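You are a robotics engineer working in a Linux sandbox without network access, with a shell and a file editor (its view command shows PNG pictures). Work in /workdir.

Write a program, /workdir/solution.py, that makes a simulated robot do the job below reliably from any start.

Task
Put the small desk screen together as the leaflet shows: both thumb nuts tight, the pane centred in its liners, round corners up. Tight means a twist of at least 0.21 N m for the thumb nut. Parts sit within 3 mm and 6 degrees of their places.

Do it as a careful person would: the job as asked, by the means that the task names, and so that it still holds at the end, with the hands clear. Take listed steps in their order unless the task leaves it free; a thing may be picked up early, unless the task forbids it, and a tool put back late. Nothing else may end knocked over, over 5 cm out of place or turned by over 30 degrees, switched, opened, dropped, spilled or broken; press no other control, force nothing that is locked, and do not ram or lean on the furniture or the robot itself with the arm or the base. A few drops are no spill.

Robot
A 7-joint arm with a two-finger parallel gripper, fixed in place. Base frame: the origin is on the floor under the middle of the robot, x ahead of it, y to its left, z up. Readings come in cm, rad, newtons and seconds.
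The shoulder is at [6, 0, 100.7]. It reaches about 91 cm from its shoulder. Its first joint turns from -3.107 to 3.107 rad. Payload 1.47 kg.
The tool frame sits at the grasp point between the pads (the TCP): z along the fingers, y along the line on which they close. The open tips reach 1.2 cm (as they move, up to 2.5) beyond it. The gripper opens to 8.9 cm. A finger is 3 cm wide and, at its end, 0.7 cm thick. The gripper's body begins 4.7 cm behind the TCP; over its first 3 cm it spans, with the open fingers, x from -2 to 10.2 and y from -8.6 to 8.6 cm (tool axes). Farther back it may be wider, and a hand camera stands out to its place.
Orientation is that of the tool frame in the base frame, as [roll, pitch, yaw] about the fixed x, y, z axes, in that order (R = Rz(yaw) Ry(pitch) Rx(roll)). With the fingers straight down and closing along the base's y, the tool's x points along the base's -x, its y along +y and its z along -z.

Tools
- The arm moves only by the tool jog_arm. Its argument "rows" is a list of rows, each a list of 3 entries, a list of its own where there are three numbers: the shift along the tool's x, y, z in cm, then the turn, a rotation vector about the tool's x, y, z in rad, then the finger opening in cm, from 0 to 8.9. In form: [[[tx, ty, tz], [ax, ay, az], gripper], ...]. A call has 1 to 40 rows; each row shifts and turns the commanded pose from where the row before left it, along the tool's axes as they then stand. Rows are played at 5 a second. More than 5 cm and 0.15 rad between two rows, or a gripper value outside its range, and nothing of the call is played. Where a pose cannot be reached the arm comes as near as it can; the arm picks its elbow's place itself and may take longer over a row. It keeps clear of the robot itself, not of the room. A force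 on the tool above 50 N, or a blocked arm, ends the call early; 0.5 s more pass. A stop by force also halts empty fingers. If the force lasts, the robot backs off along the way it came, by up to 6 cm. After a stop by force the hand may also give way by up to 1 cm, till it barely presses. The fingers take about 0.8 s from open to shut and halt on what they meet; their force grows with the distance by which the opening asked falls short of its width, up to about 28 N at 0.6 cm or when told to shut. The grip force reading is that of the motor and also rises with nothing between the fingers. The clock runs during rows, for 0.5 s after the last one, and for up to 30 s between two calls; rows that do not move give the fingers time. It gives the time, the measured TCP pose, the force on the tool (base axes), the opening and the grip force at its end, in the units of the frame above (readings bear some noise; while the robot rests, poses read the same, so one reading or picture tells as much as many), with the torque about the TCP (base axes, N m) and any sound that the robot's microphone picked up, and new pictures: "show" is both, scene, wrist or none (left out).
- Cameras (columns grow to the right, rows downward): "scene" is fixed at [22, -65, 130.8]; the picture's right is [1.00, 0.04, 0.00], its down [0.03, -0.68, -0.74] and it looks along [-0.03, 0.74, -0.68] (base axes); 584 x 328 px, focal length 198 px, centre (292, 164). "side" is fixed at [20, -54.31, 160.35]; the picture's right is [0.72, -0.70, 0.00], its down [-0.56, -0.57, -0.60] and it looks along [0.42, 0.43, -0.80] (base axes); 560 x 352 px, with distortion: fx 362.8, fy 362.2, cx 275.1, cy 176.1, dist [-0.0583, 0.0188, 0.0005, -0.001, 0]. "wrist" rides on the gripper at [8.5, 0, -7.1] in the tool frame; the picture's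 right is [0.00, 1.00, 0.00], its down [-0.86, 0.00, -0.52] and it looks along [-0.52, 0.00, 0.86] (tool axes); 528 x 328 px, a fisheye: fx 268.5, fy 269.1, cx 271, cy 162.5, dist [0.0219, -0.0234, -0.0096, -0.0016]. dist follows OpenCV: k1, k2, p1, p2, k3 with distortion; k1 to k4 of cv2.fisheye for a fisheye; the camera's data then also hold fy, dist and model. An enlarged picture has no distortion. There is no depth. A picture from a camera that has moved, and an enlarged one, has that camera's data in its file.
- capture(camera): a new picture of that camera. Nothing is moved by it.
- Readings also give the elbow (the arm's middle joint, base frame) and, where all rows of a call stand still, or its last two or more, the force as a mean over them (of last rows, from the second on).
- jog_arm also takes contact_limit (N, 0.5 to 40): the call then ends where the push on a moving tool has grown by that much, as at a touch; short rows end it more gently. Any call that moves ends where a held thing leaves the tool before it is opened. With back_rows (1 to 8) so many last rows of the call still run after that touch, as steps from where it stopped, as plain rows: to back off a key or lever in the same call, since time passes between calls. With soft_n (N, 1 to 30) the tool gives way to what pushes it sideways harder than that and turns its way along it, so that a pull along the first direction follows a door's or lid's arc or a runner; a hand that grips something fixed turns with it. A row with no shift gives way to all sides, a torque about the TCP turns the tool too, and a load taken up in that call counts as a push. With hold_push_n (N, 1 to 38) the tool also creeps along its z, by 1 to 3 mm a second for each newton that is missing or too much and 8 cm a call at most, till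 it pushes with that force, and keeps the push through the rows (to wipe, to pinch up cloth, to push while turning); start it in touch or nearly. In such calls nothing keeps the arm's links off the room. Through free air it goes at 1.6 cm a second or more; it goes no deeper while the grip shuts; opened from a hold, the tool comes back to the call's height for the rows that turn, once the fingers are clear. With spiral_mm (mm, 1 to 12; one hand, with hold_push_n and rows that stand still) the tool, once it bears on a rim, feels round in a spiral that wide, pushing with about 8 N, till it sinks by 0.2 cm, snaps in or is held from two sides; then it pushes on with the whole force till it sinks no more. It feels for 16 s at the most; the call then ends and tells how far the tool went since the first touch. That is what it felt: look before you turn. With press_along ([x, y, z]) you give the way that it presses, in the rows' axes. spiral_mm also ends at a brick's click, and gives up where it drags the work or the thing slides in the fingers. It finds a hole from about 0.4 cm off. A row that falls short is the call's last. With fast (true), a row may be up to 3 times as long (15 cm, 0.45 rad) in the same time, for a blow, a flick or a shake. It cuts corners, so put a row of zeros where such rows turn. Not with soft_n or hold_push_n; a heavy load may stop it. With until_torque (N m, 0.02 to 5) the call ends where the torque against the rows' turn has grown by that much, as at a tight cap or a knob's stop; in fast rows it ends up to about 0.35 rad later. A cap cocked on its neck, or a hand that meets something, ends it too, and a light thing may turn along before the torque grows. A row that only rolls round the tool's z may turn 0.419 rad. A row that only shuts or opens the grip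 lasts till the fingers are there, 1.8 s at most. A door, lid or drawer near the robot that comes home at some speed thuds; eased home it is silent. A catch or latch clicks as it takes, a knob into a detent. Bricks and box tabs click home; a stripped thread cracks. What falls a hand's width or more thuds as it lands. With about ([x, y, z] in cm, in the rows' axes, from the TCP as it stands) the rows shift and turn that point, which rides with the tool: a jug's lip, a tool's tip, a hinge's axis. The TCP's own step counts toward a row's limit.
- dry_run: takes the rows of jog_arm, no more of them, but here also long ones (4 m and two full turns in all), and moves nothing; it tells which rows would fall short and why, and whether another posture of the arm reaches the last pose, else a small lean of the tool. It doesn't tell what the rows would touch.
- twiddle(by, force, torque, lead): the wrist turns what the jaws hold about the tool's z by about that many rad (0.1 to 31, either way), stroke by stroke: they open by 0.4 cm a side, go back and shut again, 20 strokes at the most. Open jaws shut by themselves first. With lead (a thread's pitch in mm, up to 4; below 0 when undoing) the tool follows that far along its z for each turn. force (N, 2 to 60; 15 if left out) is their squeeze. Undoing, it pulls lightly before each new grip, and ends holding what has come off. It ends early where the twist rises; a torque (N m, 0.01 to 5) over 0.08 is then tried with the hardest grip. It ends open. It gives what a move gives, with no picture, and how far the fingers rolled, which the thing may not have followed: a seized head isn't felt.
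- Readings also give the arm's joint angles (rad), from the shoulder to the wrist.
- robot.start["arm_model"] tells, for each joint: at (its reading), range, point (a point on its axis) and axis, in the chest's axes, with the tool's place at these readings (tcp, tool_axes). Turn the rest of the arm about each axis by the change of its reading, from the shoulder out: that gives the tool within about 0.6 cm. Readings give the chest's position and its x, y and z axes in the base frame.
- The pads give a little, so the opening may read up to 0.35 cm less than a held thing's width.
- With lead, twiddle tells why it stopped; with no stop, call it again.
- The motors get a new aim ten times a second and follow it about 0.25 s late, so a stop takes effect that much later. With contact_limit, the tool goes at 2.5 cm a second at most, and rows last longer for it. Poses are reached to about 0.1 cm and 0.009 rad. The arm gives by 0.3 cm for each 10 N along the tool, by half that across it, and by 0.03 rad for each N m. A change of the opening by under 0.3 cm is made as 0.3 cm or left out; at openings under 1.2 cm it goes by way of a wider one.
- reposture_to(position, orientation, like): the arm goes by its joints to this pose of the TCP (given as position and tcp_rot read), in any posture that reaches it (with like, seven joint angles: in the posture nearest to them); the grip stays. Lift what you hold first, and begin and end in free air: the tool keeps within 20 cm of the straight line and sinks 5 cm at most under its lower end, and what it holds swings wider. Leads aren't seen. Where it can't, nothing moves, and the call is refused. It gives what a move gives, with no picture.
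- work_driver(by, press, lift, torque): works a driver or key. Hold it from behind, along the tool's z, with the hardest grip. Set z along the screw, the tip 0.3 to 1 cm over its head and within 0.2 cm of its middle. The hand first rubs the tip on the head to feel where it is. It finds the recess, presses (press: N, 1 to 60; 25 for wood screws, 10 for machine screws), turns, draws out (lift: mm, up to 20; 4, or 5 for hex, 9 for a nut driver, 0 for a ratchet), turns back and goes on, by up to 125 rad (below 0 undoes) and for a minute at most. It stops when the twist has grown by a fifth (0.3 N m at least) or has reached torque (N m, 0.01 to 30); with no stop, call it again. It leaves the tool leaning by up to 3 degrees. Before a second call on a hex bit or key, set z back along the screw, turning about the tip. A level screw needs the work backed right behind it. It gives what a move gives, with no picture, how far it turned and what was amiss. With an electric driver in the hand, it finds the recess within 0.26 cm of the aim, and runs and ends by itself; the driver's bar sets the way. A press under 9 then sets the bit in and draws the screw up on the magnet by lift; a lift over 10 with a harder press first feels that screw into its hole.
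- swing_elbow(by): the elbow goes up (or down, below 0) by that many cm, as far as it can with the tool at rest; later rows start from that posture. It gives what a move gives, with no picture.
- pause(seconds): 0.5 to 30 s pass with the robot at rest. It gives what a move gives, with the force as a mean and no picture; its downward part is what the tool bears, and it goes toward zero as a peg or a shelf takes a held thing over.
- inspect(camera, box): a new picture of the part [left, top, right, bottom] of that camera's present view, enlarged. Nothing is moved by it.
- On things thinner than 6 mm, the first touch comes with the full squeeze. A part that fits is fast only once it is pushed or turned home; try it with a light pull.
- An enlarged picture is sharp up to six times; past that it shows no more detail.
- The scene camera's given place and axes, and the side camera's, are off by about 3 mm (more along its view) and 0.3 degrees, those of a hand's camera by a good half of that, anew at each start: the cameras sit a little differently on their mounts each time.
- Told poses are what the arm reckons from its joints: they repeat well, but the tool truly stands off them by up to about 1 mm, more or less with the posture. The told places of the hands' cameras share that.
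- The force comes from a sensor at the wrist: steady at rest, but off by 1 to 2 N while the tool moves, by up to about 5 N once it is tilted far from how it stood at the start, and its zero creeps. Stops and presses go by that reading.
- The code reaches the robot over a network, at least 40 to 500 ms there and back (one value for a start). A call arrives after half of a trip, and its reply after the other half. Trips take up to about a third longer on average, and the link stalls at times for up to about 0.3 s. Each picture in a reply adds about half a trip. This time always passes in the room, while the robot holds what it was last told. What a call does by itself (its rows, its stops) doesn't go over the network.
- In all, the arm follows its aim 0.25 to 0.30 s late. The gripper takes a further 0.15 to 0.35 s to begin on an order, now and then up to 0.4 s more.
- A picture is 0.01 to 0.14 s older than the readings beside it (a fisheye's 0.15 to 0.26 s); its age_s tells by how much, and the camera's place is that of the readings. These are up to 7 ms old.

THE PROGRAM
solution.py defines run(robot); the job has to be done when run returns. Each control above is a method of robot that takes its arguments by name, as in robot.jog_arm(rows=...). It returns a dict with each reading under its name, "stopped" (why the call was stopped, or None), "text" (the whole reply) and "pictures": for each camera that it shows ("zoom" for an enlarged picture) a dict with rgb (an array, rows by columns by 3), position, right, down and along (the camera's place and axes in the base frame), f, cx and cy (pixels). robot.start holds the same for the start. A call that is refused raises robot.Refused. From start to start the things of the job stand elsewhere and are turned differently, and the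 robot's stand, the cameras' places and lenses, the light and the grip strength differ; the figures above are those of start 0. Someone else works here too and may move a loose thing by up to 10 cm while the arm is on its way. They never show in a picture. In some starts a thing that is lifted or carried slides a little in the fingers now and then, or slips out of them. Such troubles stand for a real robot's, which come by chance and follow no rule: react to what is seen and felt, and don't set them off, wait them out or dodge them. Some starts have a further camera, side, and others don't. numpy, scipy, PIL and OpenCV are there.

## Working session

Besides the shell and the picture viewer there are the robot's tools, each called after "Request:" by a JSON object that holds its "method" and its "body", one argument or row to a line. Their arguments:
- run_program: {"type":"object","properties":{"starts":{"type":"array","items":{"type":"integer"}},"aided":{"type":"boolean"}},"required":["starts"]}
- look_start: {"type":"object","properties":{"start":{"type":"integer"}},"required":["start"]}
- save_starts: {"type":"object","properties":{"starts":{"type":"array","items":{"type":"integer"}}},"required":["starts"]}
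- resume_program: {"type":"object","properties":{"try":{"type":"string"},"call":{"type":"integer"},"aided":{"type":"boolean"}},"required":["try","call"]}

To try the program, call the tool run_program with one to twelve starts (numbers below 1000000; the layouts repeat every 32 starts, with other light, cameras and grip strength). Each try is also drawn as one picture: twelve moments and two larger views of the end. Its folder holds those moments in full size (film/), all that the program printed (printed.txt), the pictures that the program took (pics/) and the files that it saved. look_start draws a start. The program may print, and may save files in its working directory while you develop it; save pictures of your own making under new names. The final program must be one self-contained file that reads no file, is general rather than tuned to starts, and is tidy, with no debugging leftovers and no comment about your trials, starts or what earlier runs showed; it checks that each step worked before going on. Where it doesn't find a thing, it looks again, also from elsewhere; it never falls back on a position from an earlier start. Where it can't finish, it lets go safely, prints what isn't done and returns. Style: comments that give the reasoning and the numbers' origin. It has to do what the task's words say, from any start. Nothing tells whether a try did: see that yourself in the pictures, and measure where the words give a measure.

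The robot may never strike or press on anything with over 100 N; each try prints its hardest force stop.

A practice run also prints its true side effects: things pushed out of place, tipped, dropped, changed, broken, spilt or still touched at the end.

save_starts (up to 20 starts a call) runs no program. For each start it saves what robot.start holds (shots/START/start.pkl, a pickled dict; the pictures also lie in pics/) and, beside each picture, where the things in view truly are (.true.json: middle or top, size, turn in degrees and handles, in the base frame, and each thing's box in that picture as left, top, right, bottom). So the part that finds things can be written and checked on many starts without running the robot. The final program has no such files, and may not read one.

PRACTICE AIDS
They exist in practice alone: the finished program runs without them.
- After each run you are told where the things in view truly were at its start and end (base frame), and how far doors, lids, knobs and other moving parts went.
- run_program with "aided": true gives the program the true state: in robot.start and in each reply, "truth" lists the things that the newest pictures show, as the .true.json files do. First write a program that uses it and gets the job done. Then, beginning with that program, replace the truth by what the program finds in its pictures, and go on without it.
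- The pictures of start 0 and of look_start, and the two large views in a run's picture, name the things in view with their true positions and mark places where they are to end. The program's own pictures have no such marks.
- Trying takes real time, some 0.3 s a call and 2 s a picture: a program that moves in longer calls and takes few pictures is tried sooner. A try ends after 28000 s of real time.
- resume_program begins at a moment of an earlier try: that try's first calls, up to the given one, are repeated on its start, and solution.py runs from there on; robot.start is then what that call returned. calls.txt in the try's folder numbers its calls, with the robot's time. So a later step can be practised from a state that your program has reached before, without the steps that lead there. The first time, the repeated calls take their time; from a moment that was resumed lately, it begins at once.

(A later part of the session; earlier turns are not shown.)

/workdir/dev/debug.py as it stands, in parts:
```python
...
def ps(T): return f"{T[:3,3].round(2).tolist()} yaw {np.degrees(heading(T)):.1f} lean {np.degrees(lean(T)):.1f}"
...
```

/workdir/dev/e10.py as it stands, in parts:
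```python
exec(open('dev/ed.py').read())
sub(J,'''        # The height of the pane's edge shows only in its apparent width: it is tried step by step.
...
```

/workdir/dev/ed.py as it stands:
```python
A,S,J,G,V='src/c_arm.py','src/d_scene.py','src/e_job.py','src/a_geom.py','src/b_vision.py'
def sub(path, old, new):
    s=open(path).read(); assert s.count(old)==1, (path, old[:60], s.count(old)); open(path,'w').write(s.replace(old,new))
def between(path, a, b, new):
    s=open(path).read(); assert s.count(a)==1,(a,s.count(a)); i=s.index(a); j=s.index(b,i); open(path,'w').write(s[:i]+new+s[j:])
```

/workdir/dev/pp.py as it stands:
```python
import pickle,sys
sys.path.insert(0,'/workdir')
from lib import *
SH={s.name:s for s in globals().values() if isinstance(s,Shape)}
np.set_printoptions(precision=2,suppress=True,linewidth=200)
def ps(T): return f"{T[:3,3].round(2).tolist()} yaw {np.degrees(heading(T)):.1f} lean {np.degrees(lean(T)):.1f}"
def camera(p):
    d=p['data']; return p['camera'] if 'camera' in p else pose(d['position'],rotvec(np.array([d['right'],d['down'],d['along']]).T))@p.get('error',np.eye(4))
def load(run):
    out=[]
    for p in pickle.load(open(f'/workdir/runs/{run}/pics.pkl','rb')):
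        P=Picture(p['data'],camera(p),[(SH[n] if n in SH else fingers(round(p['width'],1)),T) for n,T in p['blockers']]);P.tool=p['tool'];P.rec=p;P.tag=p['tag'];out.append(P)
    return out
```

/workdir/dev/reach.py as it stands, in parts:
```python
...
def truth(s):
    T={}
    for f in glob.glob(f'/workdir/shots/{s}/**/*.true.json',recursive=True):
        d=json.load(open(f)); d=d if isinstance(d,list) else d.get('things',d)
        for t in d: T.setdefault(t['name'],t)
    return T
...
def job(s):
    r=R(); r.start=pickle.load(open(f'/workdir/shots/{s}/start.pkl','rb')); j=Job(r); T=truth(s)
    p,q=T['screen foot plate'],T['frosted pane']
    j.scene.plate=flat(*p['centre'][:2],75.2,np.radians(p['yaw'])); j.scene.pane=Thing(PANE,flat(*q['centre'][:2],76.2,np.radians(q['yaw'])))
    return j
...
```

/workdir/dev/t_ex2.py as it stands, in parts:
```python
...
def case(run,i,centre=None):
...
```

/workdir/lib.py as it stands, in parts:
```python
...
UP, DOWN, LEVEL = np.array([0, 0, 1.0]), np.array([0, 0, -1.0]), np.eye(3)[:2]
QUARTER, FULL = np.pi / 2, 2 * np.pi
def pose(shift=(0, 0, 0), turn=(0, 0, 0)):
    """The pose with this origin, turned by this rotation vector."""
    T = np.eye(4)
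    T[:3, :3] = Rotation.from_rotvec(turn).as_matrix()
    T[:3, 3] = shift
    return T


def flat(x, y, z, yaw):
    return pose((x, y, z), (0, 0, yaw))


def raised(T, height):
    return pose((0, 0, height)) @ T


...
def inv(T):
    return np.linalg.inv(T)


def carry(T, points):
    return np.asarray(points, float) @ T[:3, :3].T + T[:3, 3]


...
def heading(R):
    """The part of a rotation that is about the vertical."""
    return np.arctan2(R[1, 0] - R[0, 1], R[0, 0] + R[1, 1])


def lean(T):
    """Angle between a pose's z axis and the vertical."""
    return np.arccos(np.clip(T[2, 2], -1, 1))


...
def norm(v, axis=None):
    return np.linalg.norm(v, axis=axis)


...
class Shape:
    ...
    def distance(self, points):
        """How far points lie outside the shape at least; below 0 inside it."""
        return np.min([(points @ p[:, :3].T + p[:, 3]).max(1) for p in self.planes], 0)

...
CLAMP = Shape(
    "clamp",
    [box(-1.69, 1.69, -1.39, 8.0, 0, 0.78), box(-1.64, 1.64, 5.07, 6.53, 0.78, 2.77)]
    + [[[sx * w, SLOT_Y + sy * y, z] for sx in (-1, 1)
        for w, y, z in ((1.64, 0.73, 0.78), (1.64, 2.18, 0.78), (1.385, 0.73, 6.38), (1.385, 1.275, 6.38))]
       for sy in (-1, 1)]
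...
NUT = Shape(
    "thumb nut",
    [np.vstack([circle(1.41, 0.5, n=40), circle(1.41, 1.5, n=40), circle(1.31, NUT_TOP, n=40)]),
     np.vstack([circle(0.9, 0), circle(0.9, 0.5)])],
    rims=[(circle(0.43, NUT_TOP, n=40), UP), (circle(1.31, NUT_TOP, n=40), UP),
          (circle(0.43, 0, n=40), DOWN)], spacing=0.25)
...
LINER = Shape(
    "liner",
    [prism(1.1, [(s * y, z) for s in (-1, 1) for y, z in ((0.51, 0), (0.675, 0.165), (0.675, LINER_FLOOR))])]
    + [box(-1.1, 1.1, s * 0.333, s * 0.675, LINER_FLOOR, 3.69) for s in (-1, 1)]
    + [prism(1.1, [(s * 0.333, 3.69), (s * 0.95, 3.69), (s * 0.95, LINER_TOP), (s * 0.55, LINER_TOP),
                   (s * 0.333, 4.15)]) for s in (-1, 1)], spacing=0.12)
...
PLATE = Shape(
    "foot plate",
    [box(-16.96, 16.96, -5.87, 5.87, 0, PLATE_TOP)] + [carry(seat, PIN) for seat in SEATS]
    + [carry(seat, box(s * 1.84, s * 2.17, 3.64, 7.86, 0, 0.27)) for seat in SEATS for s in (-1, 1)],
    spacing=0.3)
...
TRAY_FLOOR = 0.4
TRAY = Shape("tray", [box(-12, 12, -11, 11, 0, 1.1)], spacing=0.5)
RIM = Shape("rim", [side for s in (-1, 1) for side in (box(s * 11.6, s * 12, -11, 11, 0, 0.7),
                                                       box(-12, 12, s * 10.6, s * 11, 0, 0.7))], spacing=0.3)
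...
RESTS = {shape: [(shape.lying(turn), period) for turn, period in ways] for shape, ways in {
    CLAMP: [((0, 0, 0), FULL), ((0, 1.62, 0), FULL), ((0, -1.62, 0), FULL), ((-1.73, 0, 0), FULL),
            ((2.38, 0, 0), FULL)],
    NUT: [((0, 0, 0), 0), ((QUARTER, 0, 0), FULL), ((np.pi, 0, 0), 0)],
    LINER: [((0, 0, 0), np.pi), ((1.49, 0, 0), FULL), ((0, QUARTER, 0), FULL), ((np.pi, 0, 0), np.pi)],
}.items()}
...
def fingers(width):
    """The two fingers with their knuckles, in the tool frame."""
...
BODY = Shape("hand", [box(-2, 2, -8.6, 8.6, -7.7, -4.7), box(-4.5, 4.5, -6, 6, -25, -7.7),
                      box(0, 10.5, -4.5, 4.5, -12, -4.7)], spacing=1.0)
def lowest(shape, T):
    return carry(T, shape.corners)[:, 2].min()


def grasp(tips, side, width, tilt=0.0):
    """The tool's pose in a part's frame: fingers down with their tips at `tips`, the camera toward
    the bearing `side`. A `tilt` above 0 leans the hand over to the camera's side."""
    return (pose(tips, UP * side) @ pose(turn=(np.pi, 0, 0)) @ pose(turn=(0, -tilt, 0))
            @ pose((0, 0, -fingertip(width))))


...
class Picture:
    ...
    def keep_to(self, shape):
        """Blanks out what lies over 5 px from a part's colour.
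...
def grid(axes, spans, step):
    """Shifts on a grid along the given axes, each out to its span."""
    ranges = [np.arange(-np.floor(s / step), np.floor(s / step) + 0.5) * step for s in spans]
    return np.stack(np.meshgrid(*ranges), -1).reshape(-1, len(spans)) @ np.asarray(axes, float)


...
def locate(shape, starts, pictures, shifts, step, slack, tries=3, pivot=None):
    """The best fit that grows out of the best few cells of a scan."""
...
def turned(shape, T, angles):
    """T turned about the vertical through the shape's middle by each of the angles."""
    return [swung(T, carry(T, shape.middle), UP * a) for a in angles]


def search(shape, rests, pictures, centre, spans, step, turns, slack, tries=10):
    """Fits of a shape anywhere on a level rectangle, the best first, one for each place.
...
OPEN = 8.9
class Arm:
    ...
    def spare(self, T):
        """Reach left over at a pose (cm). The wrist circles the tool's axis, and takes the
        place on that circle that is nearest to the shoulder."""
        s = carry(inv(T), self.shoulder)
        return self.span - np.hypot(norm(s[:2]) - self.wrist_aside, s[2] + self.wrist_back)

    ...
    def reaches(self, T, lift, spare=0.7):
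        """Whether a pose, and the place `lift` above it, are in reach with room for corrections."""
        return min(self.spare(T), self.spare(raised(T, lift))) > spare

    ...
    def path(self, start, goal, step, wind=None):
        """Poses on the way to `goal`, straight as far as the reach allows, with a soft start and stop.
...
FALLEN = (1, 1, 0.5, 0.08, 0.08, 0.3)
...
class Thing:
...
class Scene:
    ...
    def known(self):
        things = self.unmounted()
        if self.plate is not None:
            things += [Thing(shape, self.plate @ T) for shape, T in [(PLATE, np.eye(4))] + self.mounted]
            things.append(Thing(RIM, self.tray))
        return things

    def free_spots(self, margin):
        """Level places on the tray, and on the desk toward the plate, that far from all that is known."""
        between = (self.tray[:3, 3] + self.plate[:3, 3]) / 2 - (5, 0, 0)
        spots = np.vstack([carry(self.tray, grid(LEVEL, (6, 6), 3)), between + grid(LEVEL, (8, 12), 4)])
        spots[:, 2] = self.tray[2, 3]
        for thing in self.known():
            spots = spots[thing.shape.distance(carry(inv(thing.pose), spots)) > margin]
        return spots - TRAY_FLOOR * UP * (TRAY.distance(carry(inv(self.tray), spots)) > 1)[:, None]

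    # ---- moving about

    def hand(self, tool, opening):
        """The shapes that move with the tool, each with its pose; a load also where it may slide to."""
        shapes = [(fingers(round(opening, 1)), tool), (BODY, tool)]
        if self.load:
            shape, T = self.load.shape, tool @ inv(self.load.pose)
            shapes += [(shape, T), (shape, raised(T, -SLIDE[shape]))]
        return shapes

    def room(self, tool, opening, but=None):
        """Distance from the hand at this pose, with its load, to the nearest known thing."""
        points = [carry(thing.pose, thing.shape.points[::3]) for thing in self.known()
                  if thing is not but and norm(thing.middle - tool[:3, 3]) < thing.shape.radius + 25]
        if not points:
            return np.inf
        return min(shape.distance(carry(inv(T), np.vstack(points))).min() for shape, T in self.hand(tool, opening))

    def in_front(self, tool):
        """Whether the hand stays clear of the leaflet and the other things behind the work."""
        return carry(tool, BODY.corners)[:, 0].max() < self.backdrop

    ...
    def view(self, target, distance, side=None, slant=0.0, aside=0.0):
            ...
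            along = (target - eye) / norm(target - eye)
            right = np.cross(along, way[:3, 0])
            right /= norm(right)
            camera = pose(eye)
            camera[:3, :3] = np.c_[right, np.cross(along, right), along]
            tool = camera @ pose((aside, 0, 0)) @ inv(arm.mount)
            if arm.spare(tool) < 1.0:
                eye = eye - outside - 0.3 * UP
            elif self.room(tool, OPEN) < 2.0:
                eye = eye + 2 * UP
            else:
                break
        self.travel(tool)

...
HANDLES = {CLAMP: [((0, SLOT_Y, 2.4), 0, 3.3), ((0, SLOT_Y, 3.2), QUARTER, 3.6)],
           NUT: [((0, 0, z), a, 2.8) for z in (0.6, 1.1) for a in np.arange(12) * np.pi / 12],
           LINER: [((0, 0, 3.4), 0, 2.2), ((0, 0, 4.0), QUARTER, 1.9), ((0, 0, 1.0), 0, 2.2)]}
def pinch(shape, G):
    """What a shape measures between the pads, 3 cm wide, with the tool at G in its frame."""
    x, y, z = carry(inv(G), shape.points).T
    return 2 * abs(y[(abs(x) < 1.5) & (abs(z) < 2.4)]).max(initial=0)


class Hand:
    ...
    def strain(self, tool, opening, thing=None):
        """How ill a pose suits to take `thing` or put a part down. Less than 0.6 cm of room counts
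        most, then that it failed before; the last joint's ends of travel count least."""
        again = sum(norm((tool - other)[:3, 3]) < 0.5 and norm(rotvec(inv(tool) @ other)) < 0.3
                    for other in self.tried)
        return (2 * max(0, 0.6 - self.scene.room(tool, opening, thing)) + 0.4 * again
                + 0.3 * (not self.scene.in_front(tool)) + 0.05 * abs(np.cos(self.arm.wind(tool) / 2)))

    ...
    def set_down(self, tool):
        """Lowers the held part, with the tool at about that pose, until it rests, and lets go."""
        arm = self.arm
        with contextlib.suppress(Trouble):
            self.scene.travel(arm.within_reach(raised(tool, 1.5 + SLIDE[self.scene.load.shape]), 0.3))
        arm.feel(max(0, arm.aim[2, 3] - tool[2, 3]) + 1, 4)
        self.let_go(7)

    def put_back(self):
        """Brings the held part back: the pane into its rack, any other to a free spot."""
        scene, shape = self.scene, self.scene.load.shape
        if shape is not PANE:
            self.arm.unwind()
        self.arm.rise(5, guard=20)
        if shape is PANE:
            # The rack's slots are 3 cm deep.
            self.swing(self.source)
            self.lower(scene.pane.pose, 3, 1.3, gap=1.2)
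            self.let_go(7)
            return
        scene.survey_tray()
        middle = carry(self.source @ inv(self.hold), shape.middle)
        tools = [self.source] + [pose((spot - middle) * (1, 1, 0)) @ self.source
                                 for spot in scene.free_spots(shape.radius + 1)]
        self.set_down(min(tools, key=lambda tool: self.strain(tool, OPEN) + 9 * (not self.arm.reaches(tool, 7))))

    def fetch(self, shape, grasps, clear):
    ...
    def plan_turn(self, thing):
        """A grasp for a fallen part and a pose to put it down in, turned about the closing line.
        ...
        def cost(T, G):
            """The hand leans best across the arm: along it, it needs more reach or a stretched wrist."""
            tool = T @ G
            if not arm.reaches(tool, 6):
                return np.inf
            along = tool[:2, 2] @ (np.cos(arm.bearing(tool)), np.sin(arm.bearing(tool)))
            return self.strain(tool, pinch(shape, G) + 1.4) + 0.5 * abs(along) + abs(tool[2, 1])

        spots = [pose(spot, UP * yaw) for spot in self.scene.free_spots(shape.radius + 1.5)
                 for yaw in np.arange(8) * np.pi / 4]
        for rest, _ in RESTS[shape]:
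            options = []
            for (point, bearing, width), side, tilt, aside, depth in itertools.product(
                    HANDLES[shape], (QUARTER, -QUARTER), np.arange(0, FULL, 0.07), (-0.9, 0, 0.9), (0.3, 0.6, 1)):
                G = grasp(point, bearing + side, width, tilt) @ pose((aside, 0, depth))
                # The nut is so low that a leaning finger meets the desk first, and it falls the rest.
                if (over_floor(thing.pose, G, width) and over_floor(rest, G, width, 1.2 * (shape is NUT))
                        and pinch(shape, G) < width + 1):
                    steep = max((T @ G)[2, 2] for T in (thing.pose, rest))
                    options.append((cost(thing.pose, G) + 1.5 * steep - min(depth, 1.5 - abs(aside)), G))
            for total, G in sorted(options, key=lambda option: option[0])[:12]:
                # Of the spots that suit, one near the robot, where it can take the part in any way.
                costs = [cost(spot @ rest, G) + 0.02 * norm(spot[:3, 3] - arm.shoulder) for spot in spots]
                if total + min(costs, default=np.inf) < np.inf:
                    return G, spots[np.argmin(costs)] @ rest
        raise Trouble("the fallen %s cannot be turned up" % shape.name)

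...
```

View /workdir/a.png

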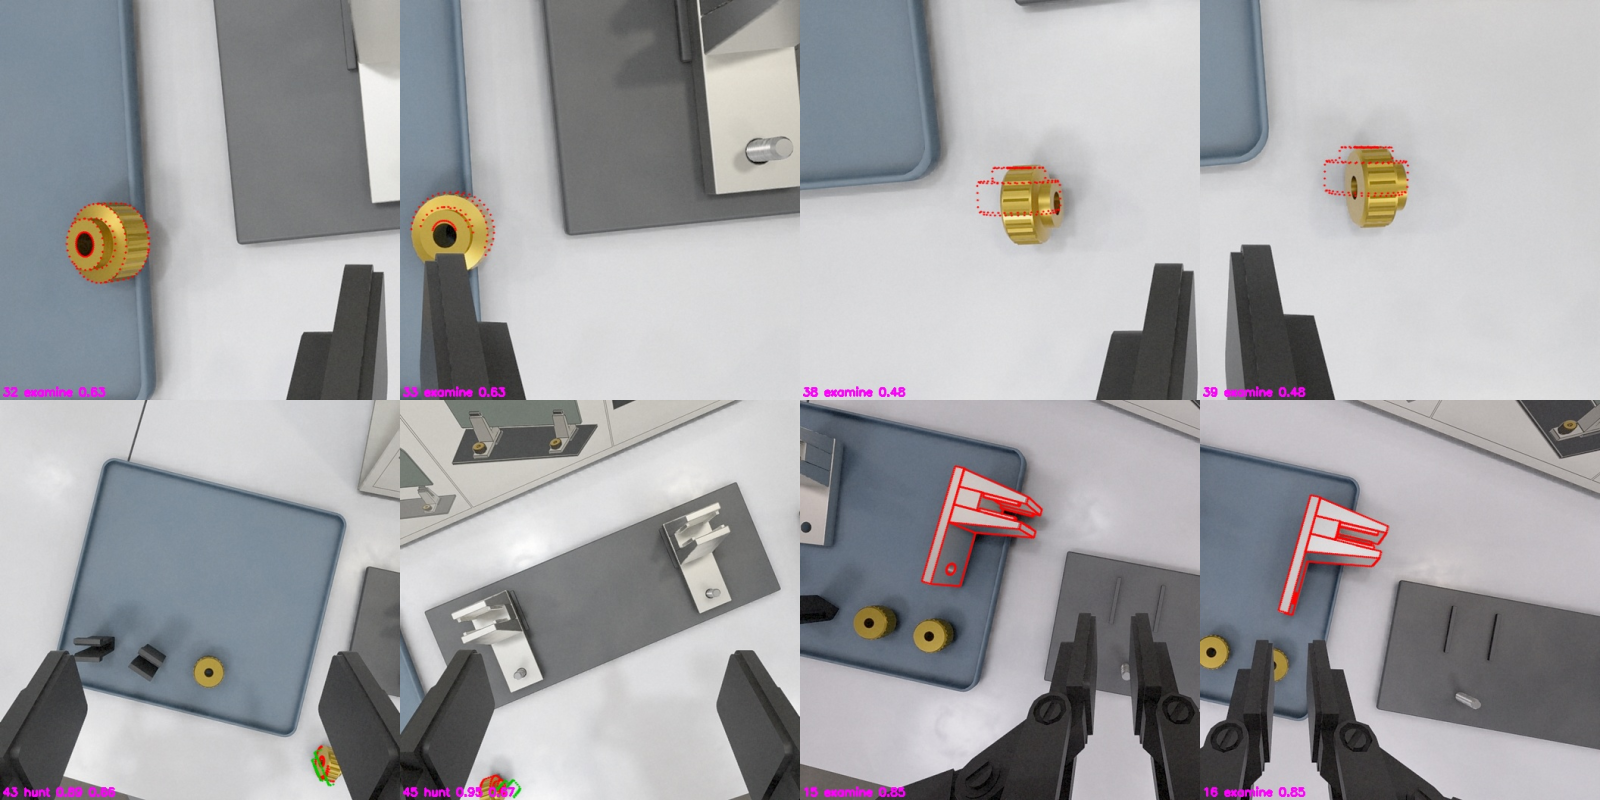

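```bash
cd /workdir && cat > dev/t_n1.py <<'EOF'
import sys; sys.path.insert(0,'/workdir/dev')
from t_ex2 import *
for i in (38,64):
    sc,shape,pics,c,old=case('030_start102',i); sc.backdrop=sc.plate[0,3]+14
    print(i,'centre',c)
    pk=pickle.load(open('/workdir/runs/030_start102/pics.pkl','rb')); T=pk[64]['fits'][0][1]
    for P in pics:
        P.keep_to(NUT)
        f=locate(NUT,turned(NUT,T,np.arange(-0.3,0.31,0.1)),[P],grid(np.eye(3),(2,2,0.01),0.15),0.15,(1,1,0.02,0.08,0.08,0.3),6); print('  single',ps(f.pose),f.share)
    f=locate(NUT,turned(NUT,T,np.arange(-0.3,0.31,0.1)),pics,grid(np.eye(3),(2,2,0.5),0.15),0.15,FALLEN,6); print('  both',ps(f.pose),f.share)
    centre=np.r_[c[:2],sc.tray[2,3]]
    for rest,period in RESTS[NUT]:
      for h in (-0.1,0.7):
        fs=search(NUT,[raised(rest,h)],pics,centre,(4,4),0.3,period,FALLEN,4); print('  ',h,[(ps(f.pose),round(f.share,2)) for f in fs[:1]])
EOF
python3 dev/t_n1.py
cat > dev/t_p1.py <<'EOF'
import sys,time; sys.path.insert(0,'/workdir/dev')
from reach import *
pk=pickle.load(open('/workdir/runs/030_start85/pics.pkl','rb'))
j=job(21); sc=j.scene; arm=j.arm; sc.tray=flat(66.3,30.5,75.4,np.radians(92)); sc.backdrop=sc.plate[0,3]+14
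T=pk[15]['fits'][0][1]; print(arm.shoulder)
for (point,bearing,width) in HANDLES[CLAMP]:
  for side in (QUARTER,-QUARTER):
    for tilt in np.arange(0,FULL,0.14):
        G=grasp(point,bearing+side,width,tilt)@pose((0,0,0.6)); tool=T@G
        if tool[2,2]<-0.5: print(bearing,side,'lean %.0f'%(180-np.degrees(lean(tool))),'spare %.1f %.1f'%(arm.spare(tool),arm.spare(raised(tool,6))),'y.z %.2f'%tool[2,1],'fing %.1f body %.1f'%(lowest(fingers(width),tool)-lowest(CLAMP,T),lowest(BODY,tool)-lowest(CLAMP,T)),'pinch %.1f'%pinch(CLAMP,G))
EOF
python3 dev/t_p1.py
```

```text
38 centre [44.11 -1.5  79.53]
  single [44.05, -2.5, 76.56] yaw 174.9 lean 89.4 0.8866666666666667
  single [43.94, -2.53, 76.3] yaw 165.3 lean 90.0 0.7485714285714286
  both [44.01, -2.48, 76.47] yaw 174.7 lean 89.9 0.7760736196319018
   -0.1 [('[43.96, -1.33, 75.38] yaw 1.2 lean 1.8', np.float64(0.4))]
   0.7 [('[43.98, -1.32, 75.97] yaw -7.9 lean 1.4', np.float64(0.37))]
   -0.1 [('[44.01, -2.48, 76.47] yaw 174.2 lean 89.8', np.float64(0.77))]
   0.7 [('[44.81, -1.42, 77.66] yaw -88.8 lean 90.4', np.float64(0.46))]
   -0.1 [('[43.98, -1.52, 76.96] yaw 1.5 lean 175.0', np.float64(0.44))]
   0.7 [('[43.96, -1.28, 77.73] yaw -13.8 lean 172.3', np.float64(0.49))]
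64 centre [44.12 -1.51 79.57]
  single [44.0, -2.52, 76.42] yaw -179.5 lean 89.7 0.8666666666666667
  single [43.93, -2.55, 76.45] yaw 167.2 lean 89.9 0.7828571428571428
  both [43.97, -2.54, 76.47] yaw 175.4 lean 89.9 0.7872340425531915
   -0.1 [('[43.89, -1.52, 75.14] yaw 0.1 lean 4.0', np.float64(0.41))]
   0.7 [('[44.0, -1.26, 76.2] yaw 2.8 lean 3.1', np.float64(0.36))]
   -0.1 [('[43.97, -2.54, 76.47] yaw 174.9 lean 89.9', np.float64(0.77))]
   0.7 [('[43.82, -1.18, 77.63] yaw 91.7 lean 92.1', np.float64(0.43))]
   -0.1 [('[43.73, -1.56, 76.84] yaw -98.3 lean 176.2', np.float64(0.44))]
   0.7 [('[44.0, -1.37, 77.77] yaw 57.1 lean 178.5', np.float64(0.41))]
[  5.99   0.   100.71]
1.5707963267948966 1.5707963267948966 lean 59 spare 6.1 6.7 y.z -0.02 fing 0.4 body 3.0 pinch 3.6
1.5707963267948966 1.5707963267948966 lean 51 spare 6.4 6.8 y.z -0.02 fing 0.5 body 4.4 pinch 3.7
1.5707963267948966 1.5707963267948966 lean 43 spare 6.5 6.6 y.z -0.02 fing 0.5 body 5.3 pinch 3.7
1.5707963267948966 1.5707963267948966 lean 35 spare 6.4 6.3 y.z -0.02 fing 0.7 body 6.1 pinch 3.8
1.5707963267948966 1.5707963267948966 lean 27 spare 6.1 5.8 y.z -0.02 fing 0.8 body 6.8 pinch 3.8
1.5707963267948966 1.5707963267948966 lean 19 spare 5.5 5.1 y.z -0.02 fing 1.0 body 7.4 pinch 3.9
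1.5707963267948966 1.5707963267948966 lean 11 spare 4.7 4.2 y.z -0.02 fing 1.2 body 8.0 pinch 3.9
1.5707963267948966 1.5707963267948966 lean 3 spare 3.7 3.1 y.z -0.02 fing 1.4 body 8.3 pinch 4.0
1.5707963267948966 1.5707963267948966 lean 5 spare 2.6 1.9 y.z -0.02 fing 1.3 body 7.6 pinch 4.0
1.5707963267948966 1.5707963267948966 lean 13 spare 1.2 0.7 y.z -0.02 fing 1.1 body 6.0 pinch 4.1
1.5707963267948966 1.5707963267948966 lean 21 spare -0.2 -0.7 y.z -0.02 fing 0.9 body 4.4 pinch 4.2
1.5707963267948966 1.5707963267948966 lean 29 spare -1.7 -2.1 y.z -0.02 fing 0.8 body 2.6 pinch 4.3
1.5707963267948966 1.5707963267948966 lean 37 spare -3.3 -3.5 y.z -0.02 fing 0.6 body 0.9 pinch 14.4
1.5707963267948966 1.5707963267948966 lean 45 spare -4.9 -5.0 y.z -0.02 fing 0.5 body -0.8 pinch 14.4
1.5707963267948966 1.5707963267948966 lean 53 spare -6.5 -6.4 y.z -0.02 fing 0.4 body -2.4 pinch 14.4
1.5707963267948966 -1.5707963267948966 lean 52 spare -6.3 -6.2 y.z 0.02 fing 0.5 body 4.3 pinch 14.4
1.5707963267948966 -1.5707963267948966 lean 44 spare -4.7 -4.8 y.z 0.02 fing 0.5 body 5.2 pinch 14.4
1.5707963267948966 -1.5707963267948966 lean 36 spare -3.1 -3.4 y.z 0.02 fing 0.6 body 6.0 pinch 14.4
1.5707963267948966 -1.5707963267948966 lean 28 spare -1.5 -1.9 y.z 0.02 fing 0.8 body 6.8 pinch 4.3
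1.5707963267948966 -1.5707963267948966 lean 20 spare -0.0 -0.5 y.z 0.02 fing 1.0 body 7.4 pinch 4.2
1.5707963267948966 -1.5707963267948966 lean 12 spare 1.4 0.8 y.z 0.02 fing 1.1 body 7.9 pinch 4.1
1.5707963267948966 -1.5707963267948966 lean 4 spare 2.7 2.1 y.z 0.02 fing 1.3 body 8.3 pinch 4.0
1.5707963267948966 -1.5707963267948966 lean 4 spare 3.8 3.3 y.z 0.02 fing 1.3 body 7.8 pinch 4.0
1.5707963267948966 -1.5707963267948966 lean 12 spare 4.8 4.3 y.z 0.02 fing 1.1 body 6.2 pinch 3.9
1.5707963267948966 -1.5707963267948966 lean 20 spare 5.6 5.2 y.z 0.02 fing 0.9 body 4.5 pinch 3.9
1.5707963267948966 -1.5707963267948966 lean 28 spare 6.1 5.9 y.z 0.02 fing 0.8 body 2.8 pinch 3.8
1.5707963267948966 -1.5707963267948966 lean 36 spare 6.4 6.4 y.z 0.02 fing 0.6 body 1.1 pinch 3.8
1.5707963267948966 -1.5707963267948966 lean 44 spare 6.5 6.7 y.z 0.02 fing 0.5 body -0.6 pinch 3.7
1.5707963267948966 -1.5707963267948966 lean 52 spare 6.4 6.8 y.z 0.02 fing 0.5 body -2.3 pinch 3.7
```

```bash
cd /workdir && cat > dev/t_p2.py <<'EOF'
import sys,time; sys.path.insert(0,'/workdir/dev')
from reach import *
def world(s,step):
    """job in layout s with the parts of the steps before `step` mounted and the one of `step` gone"""
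    j=job(s); T=truth(s); sc=j.scene
    pk=pickle.load(open(sorted(f for f in glob.glob('/workdir/runs/0[23][089]_*/pics.pkl') if int(f.split('/')[3][:3])>=28 and int(f.split('start')[1].split('/')[0])%32==s)[0],'rb'))
    t=[q for q in pk if q['tag']=='tray' and q['fits'][0][2]>.78][0]['fits'][0][1]; sc.tray=flat(*t[:2,3],75.4,heading(t)); sc.backdrop=sc.plate[0,3]+14
    things=[]
    for shape in (CLAMP,NUT,LINER):
        fs=[f[1] for f in [q for q in pk if q['tag']==shape.name][0]['fits']]
        things+=[Thing(shape,flat(*f[:2,3],75.4,heading(f))) for f in sorted(fs,key=lambda f:f[1,3])]
    steps=j.steps(); sc.mounted=[m for st in steps[:step] for m in st[4]]; sc.loose=things[step+1:]
    return j,things[step],sc.plate@steps[step][4][0][1]
if __name__=='__main__':
  rng=np.random.default_rng(int(sys.argv[1]))
  for s in range(int(sys.argv[1]),32,int(sys.argv[2])):
    for step,k in eval(sys.argv[3]):
        j,src,goal=world(s,step); sc=j.scene; shape=src.shape
        for _ in range(200):
            f=rng.uniform(0,1); p=(1-f)*src.middle+f*carry(goal,shape.middle)+np.r_[rng.normal(size=2)*2,0]; p[2]=75.4
            if PLATE.distance(carry(inv(sc.plate),p[None]))[0]<0: p[2]=75.8
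            elif TRAY.distance(carry(inv(sc.tray),p[None]))[0]>0: p[2]=75.0
            T=flat(*p,rng.uniform(0,6.28))@RESTS[shape][k][0]
            if min(t.shape.distance(carry(inv(t.pose)@T,shape.points)).min() for t in sc.known() if t.shape is not RIM)>-0.05: break
        th=Thing(shape,T); t=time.time()
        try:
            G,goal=j.hand.plan_turn(th); a,b=th.pose@G,goal@G
            print(s,step,shape.name[-5:],k,'at',p[:2].round(),'w %.1f'%pinch(shape,G),'leans %.0f %.0f'%(180-np.degrees(lean(a)),180-np.degrees(lean(b))),'room %.1f %.1f'%(sc.room(a,pinch(shape,G)+1.4),sc.room(b,4)),'->lean %.0f'%np.degrees(lean(goal)),carry(goal,shape.middle).round(),'t %.0f'%(time.time()-t),flush=True)
        except Trouble as e: print(s,step,shape.name,k,'FAIL',p,'spots',len(sc.free_spots(shape.radius+1.5)),'t %.0f'%(time.time()-t),flush=True)
EOF
(timeout 500 python3 dev/t_p2.py 0 2 '[(0,1)]' > o1.txt 2>&1 &); timeout 500 python3 dev/t_p2.py 1 2 '[(0,2)]'; sleep 2; cat o1.txt
```

```text
1 0 clamp 2 at [67. 10.] w 4.1 leans 57 36 room 0.4 0.7 ->lean 0 [54. -2. 78.] t 0
3 0 clamp 2 FAIL [ 69.5  -10.52  75.8 ] spots 0 t 1
5 0 clamp 2 at [61.  0.] w 4.1 leans 34 59 room -0.5 2.6 ->lean 0 [49. -0. 78.] t 0
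7 0 clamp 2 FAIL [63.21 20.21 75.4 ] spots 0 t 1
9 0 clamp 2 at [71.  5.] w 4.2 leans 26 67 room 0.2 0.7 ->lean 0 [55. -2. 78.] t 0
11 0 clamp 2 FAIL [65.05 14.69 75.4 ] spots 0 t 1
13 0 clamp 2 FAIL [62.68 12.34 75.  ] spots 0 t 1
15 0 clamp 2 at [ 63. -12.] w 3.8 leans 34 59 room 1.1 4.0 ->lean 0 [53. -1. 78.] t 0
17 0 clamp 2 FAIL [69.81 21.29 75.  ] spots 0 t 1
19 0 clamp 2 at [70. 13.] w 4.1 leans 34 59 room 0.3 2.1 ->lean 0 [52.  3. 78.] t 0
21 0 clamp 2 FAIL [71.02 24.7  75.4 ] spots 0 t 1
23 0 clamp 2 at [71. 22.] w 4.0 leans 14 14 room 0.5 4.8 ->lean 93 [55.  1. 77.] t 1
25 0 clamp 2 FAIL [68.78  0.07 75.8 ] spots 0 t 1
27 0 clamp 2 at [65. 16.] w 4.1 leans 57 36 room 1.4 1.7 ->lean 0 [50.  2. 78.] t 0
29 0 clamp 2 at [61.  6.] w 4.1 leans 34 59 room 1.3 1.7 ->lean 0 [47.  8. 78.] t 0
31 0 clamp 2 FAIL [61.58 20.22 75.4 ] spots 0 t 1
0 0 clamp 1 FAIL [74.39  9.07 75.4 ] spots 0 t 1
2 0 clamp 1 FAIL [66.   19.81 75.4 ] spots 0 t 1
4 0 clamp 1 at [69. 13.] w 4.1 leans 30 63 room 0.4 2.1 ->lean 0 [52.  0. 78.] t 0
6 0 clamp 1 at [58.  7.] w 4.1 leans 34 59 room 0.4 1.1 ->lean 0 [44. -6. 78.] t 0
8 0 clamp 1 at [66.  9.] w 3.7 leans 14 79 room -0.7 0.7 ->lean 0 [46. -5. 78.] t 0
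10 0 clamp 1 at [63. 16.] w 3.8 leans 34 59 room 0.6 2.5 ->lean 0 [48.  0. 78.] t 0
12 0 clamp 1 at [71. 14.] w 4.1 leans 2 2 room 1.3 4.2 ->lean 93 [56. -1. 77.] t 1
14 0 clamp 1 FAIL [61.34 21.58 75.4 ] spots 0 t 1
16 0 clamp 1 at [ 72. -18.] w 3.8 leans 34 59 room 0.9 3.0 ->lean 0 [56. -1. 78.] t 0
18 0 clamp 1 FAIL [64.43 17.97 75.8 ] spots 0 t 1
20 0 clamp 1 at [ 72. -22.] w 3.8 leans 34 59 room 1.3 2.6 ->lean 0 [57. -5. 78.] t 0
22 0 clamp 1 FAIL [67.76  2.54 75.  ] spots 0 t 1
24 0 clamp 1 FAIL [60.2  19.36 75.  ] spots 0 t 1
26 0 clamp 1 at [59.  6.] w 4.1 leans 34 59 room 1.2 1.7 ->lean 0 [42. -7. 78.] t 0
28 0 clamp 1 at [72.  5.] w 4.1 leans 57 36 room 0.7 1.6 ->lean 0 [55. -1. 78.] t 0
30 0 clamp 1 FAIL [63.25 22.87 75.4 ] spots 0 t 1
```

```bash
cd /workdir && cat > dev/e11.py <<'EOF'
exec(open('dev/ed.py').read())
between(S,'    def room(self, tool, opening, but=None):','    def in_front','''    def gap(self, parts, but=None):
        """Distance from (shape, pose) pairs, which lie within 25 cm of the first, to the nearest known thing."""
        points = [carry(thing.pose, thing.shape.points[::3]) for thing in self.known()
                  if thing is not but and norm(thing.middle - parts[0][1][:3, 3]) < thing.shape.radius + 25]
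        if not points:
            return np.inf
        return min(shape.distance(carry(inv(T), np.vstack(points))).min() for shape, T in parts)

    def room(self, tool, opening, but=None):
        """That distance for the hand at this pose, with its load."""
        return self.gap(self.hand(tool, opening), but)

''')
sub(S,"            elif self.room(tool, OPEN) < 2.0:","            elif min(self.room(tool, opening) for opening in (arm.opening, OPEN)) < 2.0:")
sub(J,'''        spots = [pose(spot, UP * yaw) for spot in self.scene.free_spots(shape.radius + 1.5)
                 for yaw in np.arange(8) * np.pi / 4]
        for rest, _ in RESTS[shape]:
''','''        for rest, _ in RESTS[shape]:
            goals = self.scene.free_poses(shape, rest)
''')
sub(J,'''                # Of the spots that suit, one near the robot, where it can take the part in any way.
                costs = [cost(spot @ rest, G) + 0.02 * norm(spot[:3, 3] - arm.shoulder) for spot in spots]
                if total + min(costs, default=np.inf) < np.inf:
                    return G, spots[np.argmin(costs)] @ rest
''','''                costs = [cost(T, G) + drawback for drawback, T in goals]
                if total + min(costs, default=np.inf) < np.inf:
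                    return G, goals[np.argmin(costs)][1]
''')
between(S,'    def free_spots(self, margin):','    # ---- moving about','''    def free_poses(self, shape, rest):
        """(drawback, pose) pairs in which a part can lie like `rest`, on the tray or on the desk toward the plate.

        Best are those with 3 cm of room all round, and near the robot, where it can take the part in any way.
        """
        between = (self.tray[:3, 3] + self.plate[:3, 3]) / 2 - (5, 0, 0)
        spots = np.vstack([carry(self.tray, grid(LEVEL, (6, 6), 3)), between + grid(LEVEL, (8, 16), 4)])
        spots[:, 2] = self.tray[2, 3]
        for thing in self.known():
            spots = spots[thing.shape.distance(carry(inv(thing.pose), spots)) > 2.5]
        spots[:, 2] -= TRAY_FLOOR * (TRAY.distance(carry(inv(self.tray), spots)) > 1)
        poses = [pose(spot, UP * yaw) @ rest for spot in spots for yaw in np.arange(8) * np.pi / 4]
        gaps = [self.gap([(shape, T)]) for T in poses]
        return [(0.3 * max(0, 3 - gap) + 0.02 * norm(T[:3, 3] - self.arm.shoulder), T)
                for gap, T in zip(gaps, poses) if gap > 1]

''')
sub(J,'''        middle = carry(self.source @ inv(self.hold), shape.middle)
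        tools = [self.source] + [pose((spot - middle) * (1, 1, 0)) @ self.source
                                 for spot in scene.free_spots(shape.radius + 1)]
        self.set_down(min(tools, key=lambda tool: self.strain(tool, OPEN) + 9 * (not self.arm.reaches(tool, 7))))
''','''        # Its old place is the last resort, as something else may lie there by now.
        options = [(9, self.source)] + [
            (drawback + self.strain(T @ self.hold, OPEN), T @ self.hold)
            for drawback, T in scene.free_poses(shape, self.lay) if self.arm.reaches(T @ self.hold, 7)]
        self.set_down(min(options, key=lambda option: option[0])[1])
''')
EOF
grep -n "self.source\|hand.source" src/*.py
```

```text
src/e_job.py:41:        self.source = None  # the tool's pose when it took the held part
src/e_job.py:122:        self.width, self.source, self.scene.load = width, arm.tool, Thing(shape, hold)
src/e_job.py:160:            self.swing(self.source)
src/e_job.py:165:        middle = carry(self.source @ inv(self.hold), shape.middle)
src/e_job.py:166:        tools = [self.source] + [pose((spot - middle) * (1, 1, 0)) @ self.source
```

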